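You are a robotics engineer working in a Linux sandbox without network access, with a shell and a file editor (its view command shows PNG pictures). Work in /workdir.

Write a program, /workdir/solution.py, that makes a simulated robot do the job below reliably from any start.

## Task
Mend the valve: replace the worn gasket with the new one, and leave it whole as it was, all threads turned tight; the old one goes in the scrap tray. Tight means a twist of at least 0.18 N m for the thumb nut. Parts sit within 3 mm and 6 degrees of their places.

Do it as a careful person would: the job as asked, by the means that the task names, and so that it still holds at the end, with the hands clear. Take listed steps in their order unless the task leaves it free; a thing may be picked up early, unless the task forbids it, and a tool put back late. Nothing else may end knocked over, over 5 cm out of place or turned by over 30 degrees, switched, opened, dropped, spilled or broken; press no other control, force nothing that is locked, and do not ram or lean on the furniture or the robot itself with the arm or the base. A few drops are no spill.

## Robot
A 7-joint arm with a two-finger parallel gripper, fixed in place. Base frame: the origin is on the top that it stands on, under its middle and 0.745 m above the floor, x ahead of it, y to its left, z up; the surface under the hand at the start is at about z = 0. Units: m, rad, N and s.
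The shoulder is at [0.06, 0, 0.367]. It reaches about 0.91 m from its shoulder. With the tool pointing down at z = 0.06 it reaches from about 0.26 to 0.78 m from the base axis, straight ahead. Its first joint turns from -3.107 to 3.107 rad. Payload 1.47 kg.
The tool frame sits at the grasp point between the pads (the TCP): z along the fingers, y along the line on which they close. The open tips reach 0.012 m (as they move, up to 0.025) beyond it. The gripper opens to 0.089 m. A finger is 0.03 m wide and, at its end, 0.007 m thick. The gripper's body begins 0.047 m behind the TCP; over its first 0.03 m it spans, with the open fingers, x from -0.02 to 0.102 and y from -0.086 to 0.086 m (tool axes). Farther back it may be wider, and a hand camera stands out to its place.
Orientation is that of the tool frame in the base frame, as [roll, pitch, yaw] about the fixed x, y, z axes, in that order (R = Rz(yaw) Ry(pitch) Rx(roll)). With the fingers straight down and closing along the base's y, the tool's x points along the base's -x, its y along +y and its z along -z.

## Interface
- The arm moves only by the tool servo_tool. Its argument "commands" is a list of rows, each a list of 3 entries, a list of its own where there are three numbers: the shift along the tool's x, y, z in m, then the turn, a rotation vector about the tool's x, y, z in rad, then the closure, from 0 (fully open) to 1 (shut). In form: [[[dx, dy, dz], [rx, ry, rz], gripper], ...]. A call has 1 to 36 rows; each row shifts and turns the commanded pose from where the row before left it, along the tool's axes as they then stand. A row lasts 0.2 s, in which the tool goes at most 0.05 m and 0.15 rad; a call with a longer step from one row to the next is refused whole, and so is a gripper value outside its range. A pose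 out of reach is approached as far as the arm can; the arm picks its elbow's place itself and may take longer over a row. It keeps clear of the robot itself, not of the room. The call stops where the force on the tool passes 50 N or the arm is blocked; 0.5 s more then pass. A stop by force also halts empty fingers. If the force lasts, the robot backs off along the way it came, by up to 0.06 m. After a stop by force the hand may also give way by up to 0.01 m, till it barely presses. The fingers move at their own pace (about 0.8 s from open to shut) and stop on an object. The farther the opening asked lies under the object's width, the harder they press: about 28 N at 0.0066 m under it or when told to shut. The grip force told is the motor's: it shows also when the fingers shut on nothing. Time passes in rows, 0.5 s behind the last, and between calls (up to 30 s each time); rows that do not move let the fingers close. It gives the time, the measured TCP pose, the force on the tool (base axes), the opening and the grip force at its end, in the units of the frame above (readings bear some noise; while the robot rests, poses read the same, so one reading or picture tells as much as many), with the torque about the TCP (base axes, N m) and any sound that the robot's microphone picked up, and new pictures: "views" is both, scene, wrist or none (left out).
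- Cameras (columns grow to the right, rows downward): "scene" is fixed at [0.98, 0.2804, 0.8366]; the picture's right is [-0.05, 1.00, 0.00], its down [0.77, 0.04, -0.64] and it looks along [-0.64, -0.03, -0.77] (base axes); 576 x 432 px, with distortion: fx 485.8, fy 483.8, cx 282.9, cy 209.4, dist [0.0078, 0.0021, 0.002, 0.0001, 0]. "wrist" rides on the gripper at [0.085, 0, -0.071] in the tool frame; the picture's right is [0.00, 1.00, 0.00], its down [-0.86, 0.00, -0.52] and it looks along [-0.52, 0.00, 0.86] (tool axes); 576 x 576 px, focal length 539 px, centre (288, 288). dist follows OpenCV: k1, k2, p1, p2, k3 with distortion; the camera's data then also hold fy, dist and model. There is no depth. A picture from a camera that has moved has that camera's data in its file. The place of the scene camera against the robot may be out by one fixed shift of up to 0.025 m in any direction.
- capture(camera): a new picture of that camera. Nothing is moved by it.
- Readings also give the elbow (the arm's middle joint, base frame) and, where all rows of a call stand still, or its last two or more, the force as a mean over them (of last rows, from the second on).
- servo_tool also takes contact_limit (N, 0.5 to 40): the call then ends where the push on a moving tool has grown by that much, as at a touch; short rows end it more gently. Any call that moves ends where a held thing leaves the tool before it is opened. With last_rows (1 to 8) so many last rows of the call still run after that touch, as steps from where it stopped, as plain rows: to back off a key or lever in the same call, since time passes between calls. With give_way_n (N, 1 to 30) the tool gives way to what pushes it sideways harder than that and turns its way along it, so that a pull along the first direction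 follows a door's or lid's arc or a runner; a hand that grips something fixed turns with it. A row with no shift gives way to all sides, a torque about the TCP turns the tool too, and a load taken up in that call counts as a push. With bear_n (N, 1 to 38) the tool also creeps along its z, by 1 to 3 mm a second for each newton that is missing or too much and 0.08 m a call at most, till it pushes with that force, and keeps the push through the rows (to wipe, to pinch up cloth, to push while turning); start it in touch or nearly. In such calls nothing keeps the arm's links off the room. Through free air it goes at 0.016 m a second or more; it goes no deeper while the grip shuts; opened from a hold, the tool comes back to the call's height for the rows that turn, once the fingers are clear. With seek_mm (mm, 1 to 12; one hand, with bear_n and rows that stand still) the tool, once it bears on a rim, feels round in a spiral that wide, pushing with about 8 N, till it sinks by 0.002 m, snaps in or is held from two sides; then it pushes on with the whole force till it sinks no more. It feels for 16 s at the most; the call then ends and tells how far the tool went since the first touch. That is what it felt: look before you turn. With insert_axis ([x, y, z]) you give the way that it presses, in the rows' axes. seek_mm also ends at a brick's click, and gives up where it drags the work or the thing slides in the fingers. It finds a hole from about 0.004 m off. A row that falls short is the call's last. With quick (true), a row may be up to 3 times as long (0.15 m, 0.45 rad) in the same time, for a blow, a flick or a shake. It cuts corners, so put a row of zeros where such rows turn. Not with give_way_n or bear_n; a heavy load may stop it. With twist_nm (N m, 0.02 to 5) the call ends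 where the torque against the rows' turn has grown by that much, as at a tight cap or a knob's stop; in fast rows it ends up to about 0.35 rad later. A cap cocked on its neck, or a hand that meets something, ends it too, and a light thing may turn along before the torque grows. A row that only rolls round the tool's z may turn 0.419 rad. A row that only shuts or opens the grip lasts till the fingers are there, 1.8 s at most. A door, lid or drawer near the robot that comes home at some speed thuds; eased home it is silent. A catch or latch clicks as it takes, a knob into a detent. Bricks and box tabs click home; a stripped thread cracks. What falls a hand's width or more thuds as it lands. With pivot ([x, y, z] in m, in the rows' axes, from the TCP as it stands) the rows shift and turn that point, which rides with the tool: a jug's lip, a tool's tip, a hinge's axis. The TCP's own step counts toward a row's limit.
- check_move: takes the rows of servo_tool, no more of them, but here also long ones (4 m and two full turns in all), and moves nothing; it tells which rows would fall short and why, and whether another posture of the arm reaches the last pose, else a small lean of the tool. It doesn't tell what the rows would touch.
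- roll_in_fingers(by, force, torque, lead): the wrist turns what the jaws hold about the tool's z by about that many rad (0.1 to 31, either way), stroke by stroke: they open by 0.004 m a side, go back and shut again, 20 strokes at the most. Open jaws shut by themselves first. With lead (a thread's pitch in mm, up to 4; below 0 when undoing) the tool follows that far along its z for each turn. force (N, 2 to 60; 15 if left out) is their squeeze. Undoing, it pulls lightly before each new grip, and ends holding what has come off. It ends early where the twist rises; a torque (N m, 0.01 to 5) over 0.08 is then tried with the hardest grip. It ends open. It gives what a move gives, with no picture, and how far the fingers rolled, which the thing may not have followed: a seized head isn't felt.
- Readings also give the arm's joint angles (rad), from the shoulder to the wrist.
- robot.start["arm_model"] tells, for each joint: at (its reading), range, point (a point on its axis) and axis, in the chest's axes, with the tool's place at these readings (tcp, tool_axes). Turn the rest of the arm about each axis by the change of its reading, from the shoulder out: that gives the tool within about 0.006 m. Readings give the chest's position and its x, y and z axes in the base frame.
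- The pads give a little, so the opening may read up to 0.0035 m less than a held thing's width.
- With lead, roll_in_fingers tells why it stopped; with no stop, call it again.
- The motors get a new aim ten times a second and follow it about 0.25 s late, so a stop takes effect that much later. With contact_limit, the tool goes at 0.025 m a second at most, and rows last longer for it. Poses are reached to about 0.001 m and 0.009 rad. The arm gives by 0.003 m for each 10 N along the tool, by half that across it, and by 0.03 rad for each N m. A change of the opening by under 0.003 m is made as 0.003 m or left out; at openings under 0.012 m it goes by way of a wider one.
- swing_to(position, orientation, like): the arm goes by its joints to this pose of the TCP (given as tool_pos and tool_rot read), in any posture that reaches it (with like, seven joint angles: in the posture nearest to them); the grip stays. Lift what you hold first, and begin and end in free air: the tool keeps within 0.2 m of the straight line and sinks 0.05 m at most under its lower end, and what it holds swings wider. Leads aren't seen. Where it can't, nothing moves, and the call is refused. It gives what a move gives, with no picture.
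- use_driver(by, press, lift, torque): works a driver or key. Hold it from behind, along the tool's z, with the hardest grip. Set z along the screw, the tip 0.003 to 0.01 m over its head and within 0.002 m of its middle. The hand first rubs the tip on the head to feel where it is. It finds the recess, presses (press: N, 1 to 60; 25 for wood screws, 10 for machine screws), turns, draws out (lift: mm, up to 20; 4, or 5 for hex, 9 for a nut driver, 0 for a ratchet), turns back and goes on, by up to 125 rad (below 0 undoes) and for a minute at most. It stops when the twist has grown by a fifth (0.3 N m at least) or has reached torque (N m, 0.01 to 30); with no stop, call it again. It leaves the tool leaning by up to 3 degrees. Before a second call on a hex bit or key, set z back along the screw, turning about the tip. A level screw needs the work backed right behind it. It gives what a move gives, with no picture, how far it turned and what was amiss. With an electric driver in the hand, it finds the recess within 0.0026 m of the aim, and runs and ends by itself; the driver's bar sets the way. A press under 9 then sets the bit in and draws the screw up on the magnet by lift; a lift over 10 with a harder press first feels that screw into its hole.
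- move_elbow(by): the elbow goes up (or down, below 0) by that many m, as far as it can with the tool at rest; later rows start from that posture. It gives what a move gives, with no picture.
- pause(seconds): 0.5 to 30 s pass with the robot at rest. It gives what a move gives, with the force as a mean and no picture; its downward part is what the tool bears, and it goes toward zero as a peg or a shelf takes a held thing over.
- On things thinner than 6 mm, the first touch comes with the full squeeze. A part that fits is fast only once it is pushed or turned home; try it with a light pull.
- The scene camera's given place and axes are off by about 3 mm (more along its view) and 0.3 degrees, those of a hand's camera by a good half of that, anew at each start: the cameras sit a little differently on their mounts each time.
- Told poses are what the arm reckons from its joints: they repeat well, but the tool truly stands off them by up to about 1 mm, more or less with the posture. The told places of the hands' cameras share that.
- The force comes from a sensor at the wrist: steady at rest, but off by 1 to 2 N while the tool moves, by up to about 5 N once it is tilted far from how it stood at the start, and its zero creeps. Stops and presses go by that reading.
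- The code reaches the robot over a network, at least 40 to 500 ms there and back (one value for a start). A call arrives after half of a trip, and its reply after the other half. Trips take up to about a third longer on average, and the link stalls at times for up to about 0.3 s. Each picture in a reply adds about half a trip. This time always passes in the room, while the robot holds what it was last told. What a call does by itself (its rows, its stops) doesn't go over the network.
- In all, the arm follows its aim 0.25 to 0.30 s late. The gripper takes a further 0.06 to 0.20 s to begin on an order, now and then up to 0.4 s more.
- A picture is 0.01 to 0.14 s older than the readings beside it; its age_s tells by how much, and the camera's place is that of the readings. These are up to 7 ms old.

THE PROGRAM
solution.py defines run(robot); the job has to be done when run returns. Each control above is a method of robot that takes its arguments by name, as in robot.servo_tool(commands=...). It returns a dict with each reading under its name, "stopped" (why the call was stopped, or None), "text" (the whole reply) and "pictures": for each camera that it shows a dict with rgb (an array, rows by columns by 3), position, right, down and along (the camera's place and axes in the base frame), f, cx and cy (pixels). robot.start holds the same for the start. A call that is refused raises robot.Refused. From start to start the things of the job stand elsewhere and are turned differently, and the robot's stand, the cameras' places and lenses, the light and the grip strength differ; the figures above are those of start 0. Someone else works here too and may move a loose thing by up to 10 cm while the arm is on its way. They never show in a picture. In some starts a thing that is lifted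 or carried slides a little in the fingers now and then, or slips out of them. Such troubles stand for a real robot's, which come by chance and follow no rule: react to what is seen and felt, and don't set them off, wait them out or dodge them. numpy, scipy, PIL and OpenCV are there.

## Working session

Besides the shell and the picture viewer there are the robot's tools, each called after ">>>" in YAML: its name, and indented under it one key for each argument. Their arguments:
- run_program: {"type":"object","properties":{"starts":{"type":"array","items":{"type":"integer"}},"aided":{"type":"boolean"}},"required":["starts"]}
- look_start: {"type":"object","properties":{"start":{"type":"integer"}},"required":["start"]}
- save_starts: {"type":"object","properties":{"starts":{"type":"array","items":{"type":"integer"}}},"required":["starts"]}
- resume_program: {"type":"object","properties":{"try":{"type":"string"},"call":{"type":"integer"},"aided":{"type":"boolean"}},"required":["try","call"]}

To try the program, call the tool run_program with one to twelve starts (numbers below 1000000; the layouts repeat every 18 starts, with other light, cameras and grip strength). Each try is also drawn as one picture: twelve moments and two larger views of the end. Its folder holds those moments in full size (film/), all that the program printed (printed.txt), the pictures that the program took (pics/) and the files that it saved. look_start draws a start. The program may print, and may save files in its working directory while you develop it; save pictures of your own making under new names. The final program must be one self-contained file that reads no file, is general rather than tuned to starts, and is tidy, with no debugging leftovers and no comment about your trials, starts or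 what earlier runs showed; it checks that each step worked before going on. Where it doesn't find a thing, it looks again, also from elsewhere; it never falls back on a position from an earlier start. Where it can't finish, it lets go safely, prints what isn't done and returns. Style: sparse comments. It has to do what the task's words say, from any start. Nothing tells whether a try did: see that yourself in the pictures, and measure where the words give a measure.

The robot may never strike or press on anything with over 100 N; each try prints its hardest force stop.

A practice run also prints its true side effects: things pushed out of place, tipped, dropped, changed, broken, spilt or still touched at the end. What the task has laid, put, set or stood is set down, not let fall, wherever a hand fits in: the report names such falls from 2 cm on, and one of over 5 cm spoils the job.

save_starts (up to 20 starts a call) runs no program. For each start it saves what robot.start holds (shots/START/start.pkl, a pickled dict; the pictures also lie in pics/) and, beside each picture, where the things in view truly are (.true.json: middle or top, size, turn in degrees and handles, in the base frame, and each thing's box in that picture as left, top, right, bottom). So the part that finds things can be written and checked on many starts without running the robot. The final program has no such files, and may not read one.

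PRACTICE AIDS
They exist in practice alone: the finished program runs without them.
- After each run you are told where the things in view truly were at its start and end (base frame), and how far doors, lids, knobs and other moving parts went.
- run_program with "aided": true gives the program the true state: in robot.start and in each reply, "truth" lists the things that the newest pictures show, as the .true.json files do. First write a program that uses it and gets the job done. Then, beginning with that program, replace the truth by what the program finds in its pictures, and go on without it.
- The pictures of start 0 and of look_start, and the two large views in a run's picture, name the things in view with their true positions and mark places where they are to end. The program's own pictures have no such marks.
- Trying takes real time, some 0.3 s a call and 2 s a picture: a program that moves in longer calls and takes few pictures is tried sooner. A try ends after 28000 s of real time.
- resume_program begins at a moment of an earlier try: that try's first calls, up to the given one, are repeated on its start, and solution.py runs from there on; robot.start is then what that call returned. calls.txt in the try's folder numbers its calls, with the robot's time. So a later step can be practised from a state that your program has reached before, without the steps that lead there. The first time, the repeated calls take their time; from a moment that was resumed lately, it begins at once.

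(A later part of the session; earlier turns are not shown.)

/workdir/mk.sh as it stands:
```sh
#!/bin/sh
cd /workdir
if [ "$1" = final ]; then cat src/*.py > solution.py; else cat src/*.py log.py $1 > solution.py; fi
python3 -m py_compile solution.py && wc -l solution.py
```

```bash
cd /workdir && sed -n 886,1283p solution.py
```

```text
WOOD = np.array([1.0, 0.8, 0.57])
CELL = 0.005
TALLEST = 0.29  # above everything on the bench
LEANING = [hand_at(0.04 * UP, 0.0, tilt) for tilt in (-0.5, 1.0)]  # as far as the hand can lean over the bench
STAND = [(np.array([0.1, y, 0.0]), 0.072, 0.105) for y in (-0.075, 0.005, 0.085, 0.165)]


def wood_colour(pictures, valve):
    """The colour of the bench round the valve, with green at 1."""
    ring = apply(valve, polar(np.array([[0.11], [0.125], [0.14]]), np.linspace(0, 2 * PI, 90)).reshape(-1, 3))
    rgb = np.vstack([sample(p.smooth, p.project(ring)[None])[0][p.read(p.clear, ring, False)] for p in pictures]) + 1
    rgb = rgb[(rgb[:, 0] > 1.2 * rgb[:, 2]) & (rgb[:, 0] < 250)]
    return np.median(rgb / rgb[:, 1:2], 0)


def wooden(picture):
    r, g, b = cv2.split(cv2.GaussianBlur(picture.smooth, (0, 0), 1.5) * picture.balance / WOOD.astype(np.float32) + 1)
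    glare = ramp(picture.smooth[..., 0], 235, 255)
    return (np.abs(np.log(r / g) + 0.02 * glare) < 0.085) & (np.abs(np.log(b / g) - 0.02) < 0.13) & (g > 45)


def past_edge(pictures, grid):
    """The cells that lie, seen from the grid's middle, behind the longest straight edge."""
    slope, count = np.zeros(grid.shape[:2], complex), np.zeros(grid.shape[:2])
    for picture in pictures:
        seen = ndimage.binary_erosion(picture.read(picture.clear, grid, False), iterations=3)
        shade = np.log(sample(picture.smooth, picture.project(grid))[..., 2] + 10)
        rise = ndimage.gaussian_filter(shade, 1, (1, 0)) + 1j * ndimage.gaussian_filter(shade, 1, (0, 1))
        slope += seen * ramp(abs(rise), 0.02, 0.05) * np.exp(2j * np.angle(rise))
        count += seen
    offsets, longest, past = (grid - grid.mean((0, 1))) / CELL, 0, count < 0
    for angle in np.radians(np.arange(0, 360, 0.75)):
        steps = np.maximum(offsets @ polar(1, angle), 0).astype(int)
        votes = abs(slope) / np.maximum(count, 1) * (abs(wrap(np.angle(slope) - 2 * angle)) < 0.4) * (steps > 20)
        lengths = ndimage.uniform_filter1d(np.bincount(steps.ravel(), votes.ravel()), 3)
        if lengths.max() > longest:
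            longest, past = lengths.max(), steps >= lengths.argmax()
    return past


def depth_inside(mask):
    return CELL * (ndimage.distance_transform_edt(mask) - ndimage.distance_transform_edt(~mask))


def beside(points, middle):
    return np.hypot(points[..., 0] - middle[0], points[..., 1] - middle[1])


def within_reach(points):
    return (points[..., 0] > -0.1) & (abs(beside(points, SHOULDER) - 0.53) < 0.38)


def stretch(wrist):
    reach = np.hypot(beside(wrist, SHOULDER), wrist[..., 2] - SHOULDER_Z)
    return 10 * np.maximum(abs(reach - 0.47) - 0.13, 0) + 150 * np.maximum(reach - ARM_LENGTH, 0)


def strain(hand):
    """A measure of how awkward a pose of the hand is for the arm; above 1 it is hardly in reach."""
    off = abs(wrap(heading_of(hand) - azimuth(hand)))
    return stretch(apply(hand, WRIST)) + 0.1 * off + 2 * ramp(off, 2.0, 3.0)


def lifted(hand, height):
    """The hand at that height, drawn in a little if the arm is too short for it."""
    rise = height - hand[2, 3]
    x, y, z = apply(hand, WRIST) - SHOULDER + (rise - SHOULDER_Z) * UP
    over = np.hypot(x, y) - np.sqrt(max(ARM_LENGTH ** 2 - z ** 2, 0))
    return frame(polar(-np.clip(over, 0, rise / 4), np.arctan2(y, x), rise)) @ hand


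class Bench:
    """Where the bench top is bare, and what stands on it."""

    def __init__(self, valve, pictures, known):
        self.centre = valve[:3, 3] * [1, 1, 0]
        self.origin = self.centre - [0.6, 0.6, 0]
        steps = np.arange(0, 1.2, CELL)
        x, y = np.meshgrid(steps, steps, indexing='ij')
        self.grid = self.origin + np.stack([x, y, 0 * x], -1)
        votes, bulk = np.zeros(x.shape), Solid('', 0, 0.125, 0.1, at=valve)
        for picture in pictures:
            eye = picture.eye[:3, 3]
            behind = bulk.depth(eye, (self.grid - eye).reshape(-1, 3)).reshape(x.shape) < 1
            seen = picture.read(picture.clear, self.grid, False)
            votes += np.where(picture.read(wooden(picture), self.grid, False), 1.0, -0.9 * ~behind) * seen
        top, past = votes > 0, past_edge(pictures, self.grid)
        for middle, radius, _ in known:
            top |= beside(self.grid, middle) < radius + 0.012
        top = ndimage.binary_opening(ndimage.binary_closing(top) & ~past, iterations=2)
        labels, _ = ndimage.label(top)
        top = labels == labels[len(steps) // 2, len(steps) // 2]
        self.margin, self.space = depth_inside(top), depth_inside(ndimage.binary_closing(top | past, iterations=4))
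        hull = cv2.convexHull(cv2.findNonZero(top.astype(np.uint8)))
        hull = cv2.fillConvexPoly(np.zeros(top.shape, np.uint8), hull, 1) > 0
        round_robot = beside(self.grid, SHOULDER) < 0.35
        self.air = depth_inside(hull | ndimage.binary_dilation(past, iterations=10) | round_robot)

    def cells(self, points):
        ij = np.clip(np.rint((points - self.origin)[..., :2] / CELL), 0, len(self.grid) - 1).astype(int)
        return ij[..., 0], ij[..., 1]

    def inland(self, points):
        """How far the points lie from the bench's edge and from things unknown."""
        return self.margin[self.cells(points)]

    def airspace(self, points):
        """How far the points lie from where a wall could stand."""
        return self.air[self.cells(points)]

    def clear_of_unknown(self, points):
        """The room to things unknown, which count as tall and as leaning away from the valve like a propped board."""
        height, outward = points[..., 2], points - self.centre
        foot = points - outward * (0.5 * height / np.maximum(beside(points, self.centre), 0.1))[..., None]
        space = np.maximum(self.space[self.cells(points)], self.space[self.cells(foot)])
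        return np.maximum(space - np.minimum(height / 4, 0.02), height - TALLEST + 0.02)

    def gap(self, points, things=()):
        """The room round the points, of which a little is left past the edge; things are (middle, radius, top)."""
        off_edge = np.maximum(self.inland(points) + points[..., 2] / 4, 0.008)
        room = np.min([off_edge, self.clear_of_unknown(points), self.airspace(points)], 0)
        for middle, radius, top in things:
            room = np.minimum(room, np.maximum(beside(points, middle) - radius, points[..., 2] - top))
        return room

    def parking(self, part, things, shunned):
        """A bare place for the part, with room for the hand there and on the way, and off the shunned points."""
        start, places = part.middle, self.grid[::2, ::2].reshape(-1, 3)
        places = places[(self.inland(places) > part.radius) & (abs(apart(places.T, SHOULDER) - 0.48) < 0.2)]
        if not len(places):
            raise Stuck(f'there is no room to set the {part.name} down')
        bearing = np.arctan2(places[:, 1], places[:, 0] - SHOULDER[0])
        radius = max(part.radius, part.hold.opening / 2 + 0.012)
        room = self.gap(places, things) - radius
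        lane = self.inland(places[:, None] + np.linspace(0, 0.8, 9)[:, None] * (start - places)[:, None]).min(1)
        low = np.vstack([apply(T, HAND) for T in (part.hold.frames[:1] if part.upright else LEANING)])
        headings = bearing[:, None, None] + np.linspace(-1.8, 1.8, 9)[:, None] + np.arctan2(low[:, 1], low[:, 0])
        hand = places[:, None, None] + polar(np.hypot(low[:, 0], low[:, 1]), headings, low[:, 2])
        wrists = hand[:, :, len(HAND) - 1::len(HAND)]
        ease = 3 * np.minimum(self.gap(hand, things).min(2) - 0.015, 0) - 0.02 * stretch(wrists).max(2)
        worth = (np.minimum(room, 0.025) + 3 * np.minimum(room - 0.012, 0) + 0.5 * np.minimum(lane - radius, 0.06)
                 + ease.max(1) - 0.05 * apart(places.T, start)
                 - 0.1 * np.maximum(0.38 - apart(places.T, SHOULDER), 0) - 0.3 * np.maximum(abs(bearing) - 1.3, 0))
        for point in shunned:
            worth -= 0.015 * (beside(places, point) < 0.04)
        return places[worth.argmax()]


PITCH = 0.001
NUT_TURNS = 6.1
TIGHT = 0.18
SEEN = 0.35  # the least share of an outline that has to show
MEDDLING = 0.11  # how far someone else may have moved a loose thing
# Where a part is to go: its poses, the height from which it is felt down, and how closely it has to lie.
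Place = namedtuple('Place', 'poses lead slack')


class Site:
    """What is known of the workplace, and how to get about in it."""

    def __init__(self, robot):
        self.arm = Arm(robot)
        self.handle, self.nuts, self.lid, self.washer, self.rotor, self.worn, self.new = make_parts()
        self.parts = [self.handle, *self.nuts, self.lid, self.rotor, self.worn, self.new]
        self.valve = self.tray = self.bench = self.load = None

    def things(self, *without):
        """(middle, radius, top) of what is known to stand on the bench."""
        things = list(STAND)
        for part in self.parts:
            if part.pose is not None and part not in without:
                things += part.bulk()
        if self.valve is not None:
            things += [(self.valve[:3, 3], 0.1, 0.05), (self.valve[:3, 3], 0.062, 0.08)]
            things += [(stud, 0.014, 0.098) for stud in apply(self.valve, polar(STUD_CIRCLE, STUD_ANGLES))]
        if self.tray is not None:
            things += [(apply(self.tray @ T, np.array([0.037, 0.037, 0])), 0.055, 0.022) for T in turns(4)]
        return things

    def travel(self, goal):
        """Gets the hand to the goal, by way of a change of posture if the arm has wound itself up."""
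        try:
            self.cross(goal)
        except Cramped:
            self.untwist(goal)
            self.cross(goal)

    def untwist(self, goal):
        """Changes the posture towards the goal, or nearer the valve where the swing needs the room."""
        bearing = azimuth(goal)
        if self.bench:
            bearings = np.linspace(bearing, azimuth(self.valve), 8)
            bearing = bearings[np.minimum(self.bench.airspace(SHOULDER + polar(0.5, bearings)), 0.18).argmax()]
        self.arm.untwist(bearing)

    def cross(self, goal):
        """Goes up, across and down, so that the hand and its load pass over everything."""
        arm, load = self.arm, self.load
        low = np.vstack([HAND, fingertips(arm.opening), *([apply(load.held, load.hull)] if load else [])])
        points = np.vstack([apply(T, low) - T[2, 3] * UP for T in [arm.aim, *way(arm.aim, goal, 0.02)]])
        height = max(arm.aim[2, 3], goal[2, 3], 0.01 - points[:, 2].min())
        for middle, radius, top in self.things(load):
            height = np.max(top + 0.018 - points[beside(points, middle) < radius + 0.015, 2], initial=height)
        if self.bench:
            height = np.max(TALLEST - points[self.bench.gap(points + height * UP) < -0.005, 2], initial=height)
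        charted = self.bench is not None and self.bench.airspace(points).min() > 0
        stops = lifted(arm.aim, height), lifted(goal, height), goal
        for stop, go in zip(stops, (arm.move, arm.move if charted else arm.approach, arm.approach)):
            if max(differ(arm.aim, stop)) > 0.002:
                go(stop)

    def viewpoint(self, point, distance, shift, lowest=0.0):
        """An easy pose of the hand that has the point in view, and how hard it is to take up."""
        options = []
        for tilt in np.arange(-0.2, 1.35, 0.1):
            hand = hand_at(point + shift, azimuth(frame(point)), tilt) @ frame(-LENS - distance * LENS_AXIS)
            hand[2, 3] = max(hand[2, 3], lowest)
            air = self.bench.airspace(apply(hand, HAND)).min() if self.bench else np.inf
            options.append((strain(hand) + 0.3 * abs(tilt - 0.3) + 100 * max(0.02 - air, 0), hand))
        return min(options, key=lambda option: option[0])

    def look(self, point, distance, shift=(0, 0, 0)):
        """A picture of the point from that far, or from high up where there is no room."""
        cost, hand = self.viewpoint(point, distance, shift)
        if self.bench is None or cost > 3 or self.bench.gap(apply(hand, HAND), self.things()).min() < 0.005:
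            cost, hand = self.viewpoint(point, 0.45, shift, TALLEST + 0.03)
        if cost > 3:
            raise Blocked('there is no place to look from')
        self.arm.opening = FULL_OPEN
        self.travel(hand)
        return self.arm.picture()

    def views(self, middle):
        """Pictures from high above, of the middle first and then of rings round it."""
        offsets = [np.zeros(3), *polar(0.2, np.arange(6) * PI / 3), *polar(0.38, np.arange(10) * PI / 5)]
        for point in middle * [1, 1, 0] + np.array(offsets):
            if within_reach(point):
                with suppress(Blocked):
                    yield self.look(point, 0.5)

    def search(self, name, spot, least, middle, pictures=()):
        """The best sighting in the given pictures, or else the first one on a look round."""
        found, views = best_of(map(spot, pictures)), self.views(middle)
        while found.quality < least:
            picture = next(views, None)
            if picture is None:
                raise Stuck(f'the {name} is nowhere to be seen')
            found = spot(picture)
        return found.pose

    def survey(self):
        arm = self.arm
        scene = arm.picture('scene')
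        rough = self.search('valve', spot_valve, 0.35, SHOULDER + [0.4, 0, 0], [scene])
        bearing, pictures = azimuth(rough), []
        station = SHOULDER + polar(max(apart(rough[:3, 3], SHOULDER), 0.36), bearing, 0.34)
        for heading in bearing + np.array([2.36, 0.79, -0.79, -2.36]):
            self.travel(hand_at(station + polar(0.04, heading), heading))
            pictures.append(arm.picture())
        arm.balance = (WOOD / WOOD[1] / wood_colour(pictures, rough)).astype(np.float32)
        for picture in pictures:
            picture.balance = arm.balance
        self.measure_valve(pictures, rough)
        at = self.valve[:3, 3]
        self.tray = self.search('scrap tray', spot_tray, 0.3, at, [*pictures, scene])
        pictures += [self.look(point, 0.45) for point in ((self.tray[:3, 3] + at) / 2, self.tray[:3, 3])]
        self.tray = self.search('scrap tray', spot_tray, 0.7, self.tray[:3, 3], pictures)

        def spot_gasket(picture):
            return best_of(self.new.standing(picture, lambda places: places[beside(places, at) > 0.02][:5]))

        self.new.pose = self.search('new gasket', spot_gasket, 0.5, at, pictures)
        self.bench = Bench(self.valve, pictures, self.things())

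    def measure_valve(self, pictures, rough):
        """Finds the valve and the camera's own error together, from far and near at several headings."""
        arm, sightings = self.arm, []

        def sight(picture, guess, accuracy):
            if guess.quality < 0.35:
                return guess
            found = locate([picture], lambda T: VALVE, [guess.pose], (0.004, 0.004, 0.002, 0, 0, 0.05))
            if found.quality >= 0.55:
                sightings.append((picture, found.pose, accuracy))
            return found

        self.search('valve', lambda picture: sight(picture, spot_valve(picture), 0.001), 0.55, rough[:3, 3], pictures)
        valve, _ = calibrate(sightings, arm.mount)
        for off in (-2.1, 0.0, 2.1):
            self.travel(hand_at(valve[:3, 3] + 0.215 * UP, azimuth(valve) + off))
            sight(arm.picture(), Fit(1.0, valve), 0.0003)
        self.valve, arm.mount = calibrate(sightings, arm.mount)
        for picture in pictures:
            picture.eye = picture.hand @ arm.mount
        seats = [HANDLE_Z * UP, *polar(STUD_CIRCLE, STUD_ANGLES, NUT_Z), LID_Z * UP, ROTOR_Z * UP, GASKET_Z * UP]
        for part, seat in zip(self.parts, seats):
            part.pose = part.home = self.valve @ frame(seat)

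    def match(self, part, picture, guess, spread, **about):
        upright = lean_of(guess) < TIPPED
        solids = part.solids if upright else [*part.shape(guess), *part.marks]
        found = locate([picture], lambda T: solids + placed(BODY, inv(T) @ self.valve), [guess], spread, **about)
        pose = part.turned_like(found.pose, guess)
        if part is self.rotor and upright:
            pose = pose @ level((0, 0, 0), rib_turn(picture, pose))
        return Fit(found.quality, pose)

    def see(self, part):
        """Looks at the part from where the hand is; tells how far it is from where it was thought."""
        found = self.match(part, self.arm.picture(), part.pose, (0.003, 0.003, 0.0005, 0, 0, 0.08))
        if found.quality < (SEEN if part.upright else 0.7 * SEEN):
            raise Lost(f'the {part.name} is not where it was')
        shift, _ = differ(found.pose, part.pose)
        part.pose = found.pose
        return shift

    def see_in_hand(self, part):
        """Measures how the part sits in the fingers; tells whether it shows there."""
        picture, hand = self.arm.picture(), self.arm.pose
        pads = hand @ frame((0, 0, 0.015))
        still, slid = (self.match(part, picture, hand @ part.held, spread, about=lambda T: pads) for spread in
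                       ((0.001, 0.0005, 0.0007, 0.005, 0.01, 0.02), (0.003, 0.001, 0.004, 0.02, 0.1, 0.08)))
        found = slid if slid.quality > still.quality + 0.1 else still
        if found.quality > SEEN:
            part.pose, part.held = found.pose, inv(hand) @ found.pose
        return found.quality > SEEN

    def twins(self, part):
        return [other for other in self.parts if other is not part and other.name == part.name]

    def without_twins(self, part, picture):
        for twin in self.twins(part):
            picture.paint_out(part.solids[0].colour, apply(twin.pose, twin.hull))
        return picture

    def find(self, part):
        """Looks round for the part, whichever way up it lies."""
        ruled_out = [twin.middle for twin in self.twins(part)]
        for picture in self.views(part.middle):
            for quality, rough in self.sightings(part, self.without_twins(part, picture), ruled_out):
                middle = apply(rough, part.heart)
                if quality > 0.45 and all(np.linalg.norm(middle - other) > 0.012 for other in ruled_out):
                    if self.examine(part, rough):
                        return
                    ruled_out.append(middle)
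        raise Stuck(f'the {part.name} is nowhere to be seen')

    def was_moved(self, part, pictures):
        """Whether the part has left its place, by these pictures or one more; if so, it is found anew."""
        def shows(picture):
            return self.match(part, picture, part.pose, (0.002, 0.002, 0.001, 0, 0, 0.05)).quality > 0.45

        if any(map(shows, pictures)):
            return False
        pictures += islice(self.views(part.middle), 1)
        if any(map(shows, pictures[-1:])):
            return False
        self.find(part)
        return True

    def recheck(self, point, radius, part):
        """Looks at the other loose parts that someone could have moved to there; tells whether any was moved."""
        pictures, moved = [], False
        for other in self.parts:
            near = other.middle[2] < 0.05 and apart(other.middle, point) < radius + other.radius + MEDDLING
            if near and apart(other.middle, part.middle) > part.radius:
                with suppress(Stuck):
                    moved |= self.was_moved(other, pictures)
        return moved

    def sightings(self, part, picture, ruled_out):
        def choose(places):
            places = places[within_reach(places)]
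            for other in ruled_out:
                places = places[np.linalg.norm(picture.project(places) - picture.project(other), axis=1) > 14]
            return places[np.argsort(self.bench.inland(places) < -0.03, kind='stable')[:5]]

        for guess in part.pose, part.home:
            if guess is not None:
                yield self.match(part, picture, guess, (0.004, 0.004, 0.004, 0.08, 0.08, 0.1))
        yield from part.standing(picture, choose)
        yield from part.lying(picture, choose, self.valve)

    def examine(self, part, rough):
        """Makes out from three near views how the part lies; tells whether it is there at all."""
        middle, pictures = apply(rough, part.heart), []
        for shift in polar(0.06, STUD_ANGLES):
            with suppress(Blocked):
                pictures.append(self.without_twins(part, self.look(middle, 0.28, shift)))
        if len(pictures) < 2:
            return False
        found = part.make_out(pictures, [rough, *(frame(middle) @ T for T in part.attitudes)], self.valve)
        if found.quality < 0.45:
            return False
        part.pose = part.turned_like(part.settled(pictures, found, self.valve), part.pose)
        return True
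```

```bash
cd /workdir && cat log.py && ./mk.sh
```

```text
# ---- development log ----
import time as _time
_T = {}
def _show(T):
    return '%s %s' % (np.round(T[:3, 3] * 1000, 1).tolist(), np.round(np.degrees([T[2, 1], -T[2, 0], yaw_of(T)]), 1).tolist())
_NAMES = {'handle': 'valve handle', 'lid': 'valve lid', 'rotor': 'valve rotor', 'washer': 'thrust washer'}
def _truth(part, pose):
    ts = [t for t in _T.get('now', []) if t['name'] == _NAMES.get(part.name, part.name) and 'centre' in t]
    if not ts: return ''
    t = min(ts, key=lambda t: apart(t['centre'], pose[:3, 3]))
    c = np.array(t['centre'], float)
    mine = apply(pose, np.array([0, 0, part.height / 2]))
    if part.name == 'lid': mine = mine + polar(0.014, np.radians(t['yaw'] + 90))
    dy = np.degrees(wrap(yaw_of(pose) - np.radians(t['yaw']), 2 * PI / 5 if part.fold == 5 else 2 * PI)) if part.name != 'thumb nut' else 0
    return '| true %s yaw %s tilt %s err %s dyaw %.1f' % (t['centre'], t['yaw'], t['tilt'], np.round((mine - c) * 1000, 1).tolist(), dy)
class _Robot:
    def __init__(self, robot): self._r = robot; self.n = 0
    def __getattr__(self, name):
        f = getattr(self._r, name)
        if name in ('start', 'Refused'): return f
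        def call(**kw):
            self.n += 1; _T['n'] = self.n
            try:
                o = f(**kw)
            except self._r.Refused as e:
                self.n -= 1; _p('REFUSED', name, str(e)[:300]); raise
            if 'time_s' in o: _T['t'] = o['time_s']
            if name == 'capture' and 'truth' in o: _T['now'] = o['truth']
            heard = [l for l in o['text'].split('\n') if 'heard' in l]
            heard += [l for l in o['text'].split('\n') if 'out of reach' in l]
            if name == 'swing_to': _p('SWING', o['joint angles'])
            if name != 'capture' and (o.get('stopped') or heard):
                _p('   ', name, {k: v for k, v in kw.items() if k != 'commands'}, 'z', o['tool_pos'][2], 'F', o['force'], 'T', o['wrist_torque'][2], 'w', o['gripper_width'], heard, (o.get('stopped') or '').replace('the force on the tool changed by as much as was asked', 'touch').replace('the commanded pose', 'cp')[:90])
            return o
        return call
_LOG = []
def _p(*a): _LOG.append(' '.join(map(str, ('%3d %6.1f' % (_T.get('n', 0), _T.get('t', 0)), *a))))
def _hook(cls, name, before=None, after=None):
    f = getattr(cls, name, None)
    if f is None: return
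    def g(self, *a, **k):
        if before: before(self, *a, **k)
        r = f(self, *a, **k)
        if after: after(self, r, *a, **k)
        return r
    setattr(cls, name, g)
_PICS = []
def _pic(s, p, *a, **k):
    p.index = len(_PICS)
    _PICS.append(dict(n=_T['n'], eye=p.eye, hand=p.hand, opening=p.opening, balance=p.balance, truth=_T.get('now'), matches=[]))
_hook(Arm, 'picture', after=_pic)
def _m(self, r, part, picture, *a, **k):
    _T.setdefault('q', []).append(round(float(r.quality), 2)); _T['pic'] = picture.index
    _PICS[picture.index]['matches'].append((part.name, a, tuple(r), self.valve))
def _q(): return '#%d %s' % (_T.get('pic', 0), _T.pop('q', []))
_hook(Site, 'match', after=_m)
_hook(Site, 'see', after=lambda s, r, part, *a, **k: _p('  see', part.name, _q(), 'shift %.1f' % (r * 1000), _show(part.pose), _truth(part, part.pose)))
def _ih(s, part): _T['held'] = part.held
_hook(Site, 'see_in_hand', before=_ih, after=lambda s, r, part: _p('  hand', part.name, _q(), 'chg', _show(inv(_T['held']) @ part.held), 'w', s.arm.width, s.arm.now['grip_force'], _truth(part, part.pose)))
_hook(Site, 'find', before=lambda s, part, *a, **k: _p('FIND', part.name), after=lambda s, r, part, *a, **k: _p('  found', _q(), _show(part.pose), 'lean %.0f' % np.degrees(lean_of(part.pose)), _truth(part, part.pose)))
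_hook(Site, 'examine', before=lambda s, part, rough: _p('  EXAMINE', part.name, _show(rough), 'lean %.0f' % np.degrees(lean_of(rough)), _truth(part, rough)), after=lambda s, r, part, rough: _p('  examined', r))
def _mo(part, r, pictures, guesses, valve):
    _p('    make_out', len(pictures), 'q %.2f' % r.quality, r.pose is not None and (_show(r.pose), 'lean %.0f' % np.degrees(lean_of(r.pose)), 'bottom %.1f' % (1000 * part.bottom(r.pose))), '#', [p.index for p in pictures])
_hook(Part, 'make_out', after=_mo)
_hook(Job, 'carry', before=lambda s, part, *a, **k: _p('CARRY', part.name))
_hook(Job, 'turn_over', before=lambda s, part: _p('TURNOVER', part.name), after=lambda s, r, part: _p('  turned', _show(part.pose), 'lean %.0f' % np.degrees(lean_of(part.pose)), 'hand', np.round(coordinates(s.target), 2)))
_hook(Job, 'reach', before=lambda s, part, grip, hold: _p('  reach', part.name, np.round(coordinates(part.pose @ grip), 2), 'awk %.2f' % s.awkward(part.pose @ grip, hold.opening, s.round_about(part, part.pose))))
_hook(Job, 'start_thread', after=lambda s, r, nut: _p('  thread taken'))
_hook(Job, 'unscrew', after=lambda s, r, nut: _p('  unscrewed', round((nut.pose[2, 3] - nut.home[2, 3]) * 1000, 1)))
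_hook(Job, 'put', after=lambda s, r, part, *a, **k: _p('  put', _show(part.pose), 'home', part.home is not None and _show(part.home), 'q', s.arm.now['joint angles']))
_hook(Site, 'survey', after=lambda s, r: _p('valve', _show(s.valve), 'lens', np.round(s.arm.mount[:3, 3] * 1000, 1), 'tray', _show(s.tray), 'new', _show(s.new.pose)))
_hook(Site, 'recheck', after=lambda s, r, *a: _p('  recheck', _q(), 'MOVED' * r))
def _tw(s, r, angle, *a, **k):
    if abs(angle) < 0.2: _T.setdefault('tw', []).append(s.twist)
_hook(Arm, 'roll', after=_tw)
_hook(Job, 'tighten', after=lambda s, r, nut: _p('  tighten', r, _T.pop('tw', []), 'z', round(nut.pose[2, 3] - nut.home[2, 3], 4), 'w', s.arm.width))
_hook(Arm, 'untwist', before=lambda s, st: _p('UNTWIST' + ' LOADED' * s.holding, s.now['joint angles'], np.round(coordinates(s.aim), 2)))
def _mv(s, goal, *a, **k): _T['top'] = max(_T.get('top', 0), goal[2, 3])
_hook(Arm, 'move', before=_mv)
_hook(Site, 'travel', before=lambda s, g: _T.update(top=0), after=lambda s, r, g: _p('    at', np.round(coordinates(g)[[0, 1, 2, 3, 5]], 2), 'over %.2f' % _T['top'], np.round(s.arm.now['joint angles'], 2)))
def _exi(self, *a):
    _p('RAISE', type(self).__name__.upper(), *a); Exception.__init__(self, *a)
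    if 'slipped' in a[0] and 'truth' in _T['robot'].start:
        for cam in 'scene', 'wrist':
            _p('   seen', cam, [(t['name'], t['centre'], t['yaw'], t['tilt']) for t in _T['robot'].capture(camera=cam)['truth'] if 'centre' in t and 'tray' not in t['name'] and t['name'] != 'leaflet'])
            _PICS.append(dict(n=_T['n'], truth=_T['now']))
Stuck.__init__ = _exi
_run = run
def run(robot):
    t0 = _time.process_time(); _T['robot'] = robot
    try:
        _run(_Robot(robot))
    finally:
        import pickle; pickle.dump(_PICS, open('pics.pkl', 'wb'))
        _p('END cpu', round(_time.process_time() - t0))
        open('log.txt', 'w').write('\n'.join(_LOG) + '\n')
    print(_LOG[-1], {k: n for k in ('FIND', 'UNTWIST', 'BLOCKED', 'CRAMPED', 'slipped', 'TURNOVER', 'REFUSED', 'MOVED') if (n := sum(k in l for l in _LOG))})
1735 solution.py
```

>>> run_program:
  starts: [239,257,275,243]
  aided: true

```text
start 239: the program ran to its end; ended at 1723 s after 630 calls; force stops 0; side effects: none; picture: runs/068_start239/film.png
truly, at the start (base frame, m): new gasket middle [0.383, -0.334, 0.005], turned 57.0 degrees; valve lid middle [0.247, -0.178, 0.1], turned -45.0 degrees; thumb nut middle [0.291, -0.134, 0.095], turned -45.0 degrees; thumb nut middle [0.163, -0.168, 0.096], turned -45.0 degrees; thumb nut middle [0.257, -0.261, 0.096], turned -45.0 degrees; valve handle middle [0.237, -0.187, 0.145], turned -45.0 degrees; valve scrap top [0.541, -0.4, 0.004], turned -45.0 degrees
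truly, at the end (base frame, m): valve lid middle [0.247, -0.178, 0.1], turned -45.0 degrees; thumb nut middle [0.291, -0.134, 0.096], turned 117.0 degrees; thumb nut middle [0.163, -0.168, 0.096], turned 140.0 degrees; thumb nut middle [0.257, -0.261, 0.096], turned 7.0 degrees; valve handle middle [0.238, -0.188, 0.145], turned -45.0 degrees; worn gasket middle [0.543, -0.4, 0.009], turned 42.0 degrees; valve scrap top [0.542, -0.4, 0.004], turned -45.0 degrees
630 1722.7 END cpu 59 {'FIND': 5, 'UNTWIST': 7, 'CRAMPED': 7, 'TURNOVER': 1}

start 257: the program ran to its end; ended at 1268 s after 490 calls; force stops 0; side effects: none; picture: runs/068_start257/film.png
truly, at the start (base frame, m): new gasket middle [0.383, -0.334, 0.005], turned 57.0 degrees; valve lid middle [0.247, -0.178, 0.1], turned -45.0 degrees; thumb nut middle [0.291, -0.134, 0.095], turned -45.0 degrees; thumb nut middle [0.164, -0.168, 0.096], turned -45.0 degrees; thumb nut middle [0.257, -0.261, 0.096], turned -45.0 degrees; valve handle middle [0.237, -0.187, 0.145], turned -45.0 degrees; valve scrap top [0.541, -0.399, 0.004], turned -45.0 degrees; leaflet middle [0.426, 0.045, 0.133], turned -54.0 degrees
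truly, at the end (base frame, m): valve lid middle [0.247, -0.177, 0.1], turned -45.0 degrees; thumb nut middle [0.291, -0.134, 0.096], turned 143.0 degrees; thumb nut middle [0.164, -0.168, 0.096], turned 43.0 degrees; thumb nut middle [0.257, -0.261, 0.096], turned 6.0 degrees; valve handle middle [0.238, -0.188, 0.145], turned -45.0 degrees; worn gasket middle [0.543, -0.4, 0.009], turned 48.0 degrees; valve scrap top [0.542, -0.399, 0.004], turned -45.0 degrees
488 1267.8 END cpu 35 {'FIND': 1, 'UNTWIST': 3, 'slipped': 1}

start 275: the program ran to its end; ended at 1261 s after 464 calls; force stops 0; side effects: none; picture: runs/068_start275/film.png
truly, at the start (base frame, m): new gasket middle [0.383, -0.334, 0.005], turned 57.0 degrees; valve lid middle [0.247, -0.178, 0.1], turned -45.0 degrees; thumb nut middle [0.291, -0.134, 0.095], turned -45.0 degrees; thumb nut middle [0.164, -0.168, 0.096], turned -45.0 degrees; thumb nut middle [0.257, -0.261, 0.096], turned -45.0 degrees; valve handle middle [0.237, -0.187, 0.145], turned -45.0 degrees; valve scrap top [0.541, -0.399, 0.004], turned -45.0 degrees; leaflet middle [0.426, 0.045, 0.133], turned -54.0 degrees
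truly, at the end (base frame, m): valve lid middle [0.247, -0.178, 0.1], turned -45.0 degrees; thumb nut middle [0.291, -0.134, 0.096], turned 144.0 degrees; thumb nut middle [0.164, -0.168, 0.096], turned 134.0 degrees; thumb nut middle [0.257, -0.261, 0.096], turned 5.0 degrees; valve handle middle [0.237, -0.187, 0.145], turned -45.0 degrees; worn gasket middle [0.542, -0.399, 0.009], turned 42.0 degrees; valve scrap top [0.541, -0.399, 0.004], turned -45.0 degrees
464 1260.8 END cpu 31 {'UNTWIST': 3}

start 243: the program ran to its end; ended at 1361 s after 468 calls; force stops 0; side effects: none; picture: runs/068_start243/film.png
truly, at the start (base frame, m): new gasket middle [0.364, -0.388, 0.005], turned 171.0 degrees; valve lid middle [0.282, -0.142, 0.1], turned -45.0 degrees; thumb nut middle [0.326, -0.098, 0.095], turned -45.0 degrees; thumb nut middle [0.199, -0.132, 0.096], turned -45.0 degrees; thumb nut middle [0.292, -0.225, 0.096], turned -45.0 degrees; valve handle middle [0.272, -0.152, 0.145], turned -45.0 degrees; valve scrap top [0.576, -0.364, 0.004], turned -45.0 degrees
truly, at the end (base frame, m): valve lid middle [0.283, -0.142, 0.1], turned -45.0 degrees; thumb nut middle [0.326, -0.098, 0.096], turned -36.0 degrees; thumb nut middle [0.199, -0.132, 0.096], turned 141.0 degrees; thumb nut middle [0.292, -0.225, 0.096], turned -7.0 degrees; valve handle middle [0.273, -0.152, 0.145], turned -45.0 degrees; worn gasket middle [0.578, -0.365, 0.009], turned 62.0 degrees; valve scrap top [0.577, -0.364, 0.004], turned -45.0 degrees; leaflet middle [0.411, 0.072, 0.133], turned -30.0 degrees
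468 1361.2 END cpu 31 {'UNTWIST': 4, 'CRAMPED': 1}
```

```bash
cd /workdir; ./mk.sh final; md5sum solution.py; for s in 239 257 275 243; do echo "== $s"; grep -h "tighten" runs/068_start$s/log.txt | cut -c1-170; done; f=runs/068_start239/log.txt; n=$(grep -n "CRAMPED" $f | head -1 | cut -d: -f1); grep -nE "CRAMPED|UNTWIST|FIND|CARRY|TURNOVER" $f | cut -c1-170
```

```text
1636 solution.py
c7e7d4cfd0dc894f7862d21d40242c90  solution.py
== 239
337  902.0   tighten True [0.23, 0.39, 0.32] z 0.0001 w 0.0244
541 1490.6   tighten True [0.22, 0.39, 0.37] z 0.0001 w 0.0244
592 1649.8   tighten True [0.13, 0.1, 0.02, 0.16, 0.22, 0.28, 0.31] z 0.0001 w 0.0241
== 257
362  930.7   tighten True [0.4, 0.46] z 0.0001 w 0.0248
404 1050.2   tighten True [0.26, 0.32, 0.36] z 0.0001 w 0.024
450 1198.7   tighten True [0.28, 0.31] z 0.0001 w 0.026
== 275
335  912.6   tighten True [0.21, 0.24, 0.33, 0.43] z 0.0 w 0.0239
379 1041.0   tighten True [0.1, 0.26, 0.31, 0.32] z 0.0001 w 0.0239
425 1185.3   tighten True [0.29, 0.28] z 0.0001 w 0.026
== 243
342  994.5   tighten True [0.21, 0.3, 0.3] z 0.0 w 0.0239
383 1121.2   tighten True [0.32, 0.28] z 0.0001 w 0.0253
430 1280.8   tighten True [0.22, 0.38, 0.42] z 0.0001 w 0.0243
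11: 24   72.6 CARRY handle
26: 45  126.1 CARRY thumb nut
41: 85  245.7 CARRY thumb nut
56:127  371.3 CARRY thumb nut
61:132  393.1 UNTWIST [0.298, -0.593, -1.3, 2.686, -0.824, 0.827, 0.988] [-0.92  0.33  0.18 -0.38 -0.    0.   -0.  ]
73:172  513.4 CARRY lid
87:194  567.0 CARRY rotor
101:215  612.2 CARRY worn gasket
114:236  664.5 CARRY new gasket
126:255  695.7 CARRY rotor
129:257  701.7 UNTWIST [0.641, -0.874, -1.67, 2.372, -1.093, 1.037, 0.756] [-1.07  0.41  0.16  0.01  0.   -0.   -0.  ]
140:279  746.1 CARRY lid
152:298  788.2 CARRY thumb nut
167:339  905.0 CARRY thumb nut
175:351  930.5 RAISE CRAMPED a pose is out of reach
176:351  930.5 UNTWIST LOADED [-1.412, -0.972, 0.552, 3.103, 0.534, 1.005, -1.124] [-1.02  0.2   0.19  0.76  0.   -0.   -0.  ]
179:356  958.7 RAISE CRAMPED a pose is out of reach
184:365  982.3 FIND thumb nut
201:388 1034.9 RAISE CRAMPED a pose is out of reach
202:388 1034.9 UNTWIST LOADED [-1.407, -0.967, 0.552, 3.112, 0.545, 0.995, 1.756] [-1.02  0.2   0.19 -2.13 -0.   -0.    0.  ]
205:393 1063.1 RAISE CRAMPED a pose is out of reach
210:401 1087.2 FIND thumb nut
227:424 1137.9 RAISE CRAMPED a pose is out of reach
228:424 1137.9 UNTWIST LOADED [-1.382, -0.976, 0.529, 3.119, 0.52, 0.995, -0.583] [-1.01  0.2   0.19  0.23 -0.    0.   -0.  ]
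231:429 1166.0 RAISE CRAMPED a pose is out of reach
236:438 1189.2 FIND thumb nut
250:454 1224.9 FIND thumb nut
259:465 1241.2 TURNOVER thumb nut
270:487 1317.1 FIND thumb nut
286:508 1370.0 RAISE CRAMPED a pose is out of reach
287:508 1370.0 UNTWIST LOADED [-1.311, -0.747, 0.478, 3.131, 0.469, 0.756, -1.567] [-1.01  0.2   0.16  1.28 -0.   -0.    0.  ]
297:543 1493.7 CARRY thumb nut
300:546 1506.5 UNTWIST [2.155, -1.068, -2.365, 1.398, -0.813, 1.004, 0.318] [-0.45  0.64  0.09  0.1  -0.    0.   -0.  ]
314:594 1652.8 CARRY handle
330:623 1711.7 CARRY worn gasket
```

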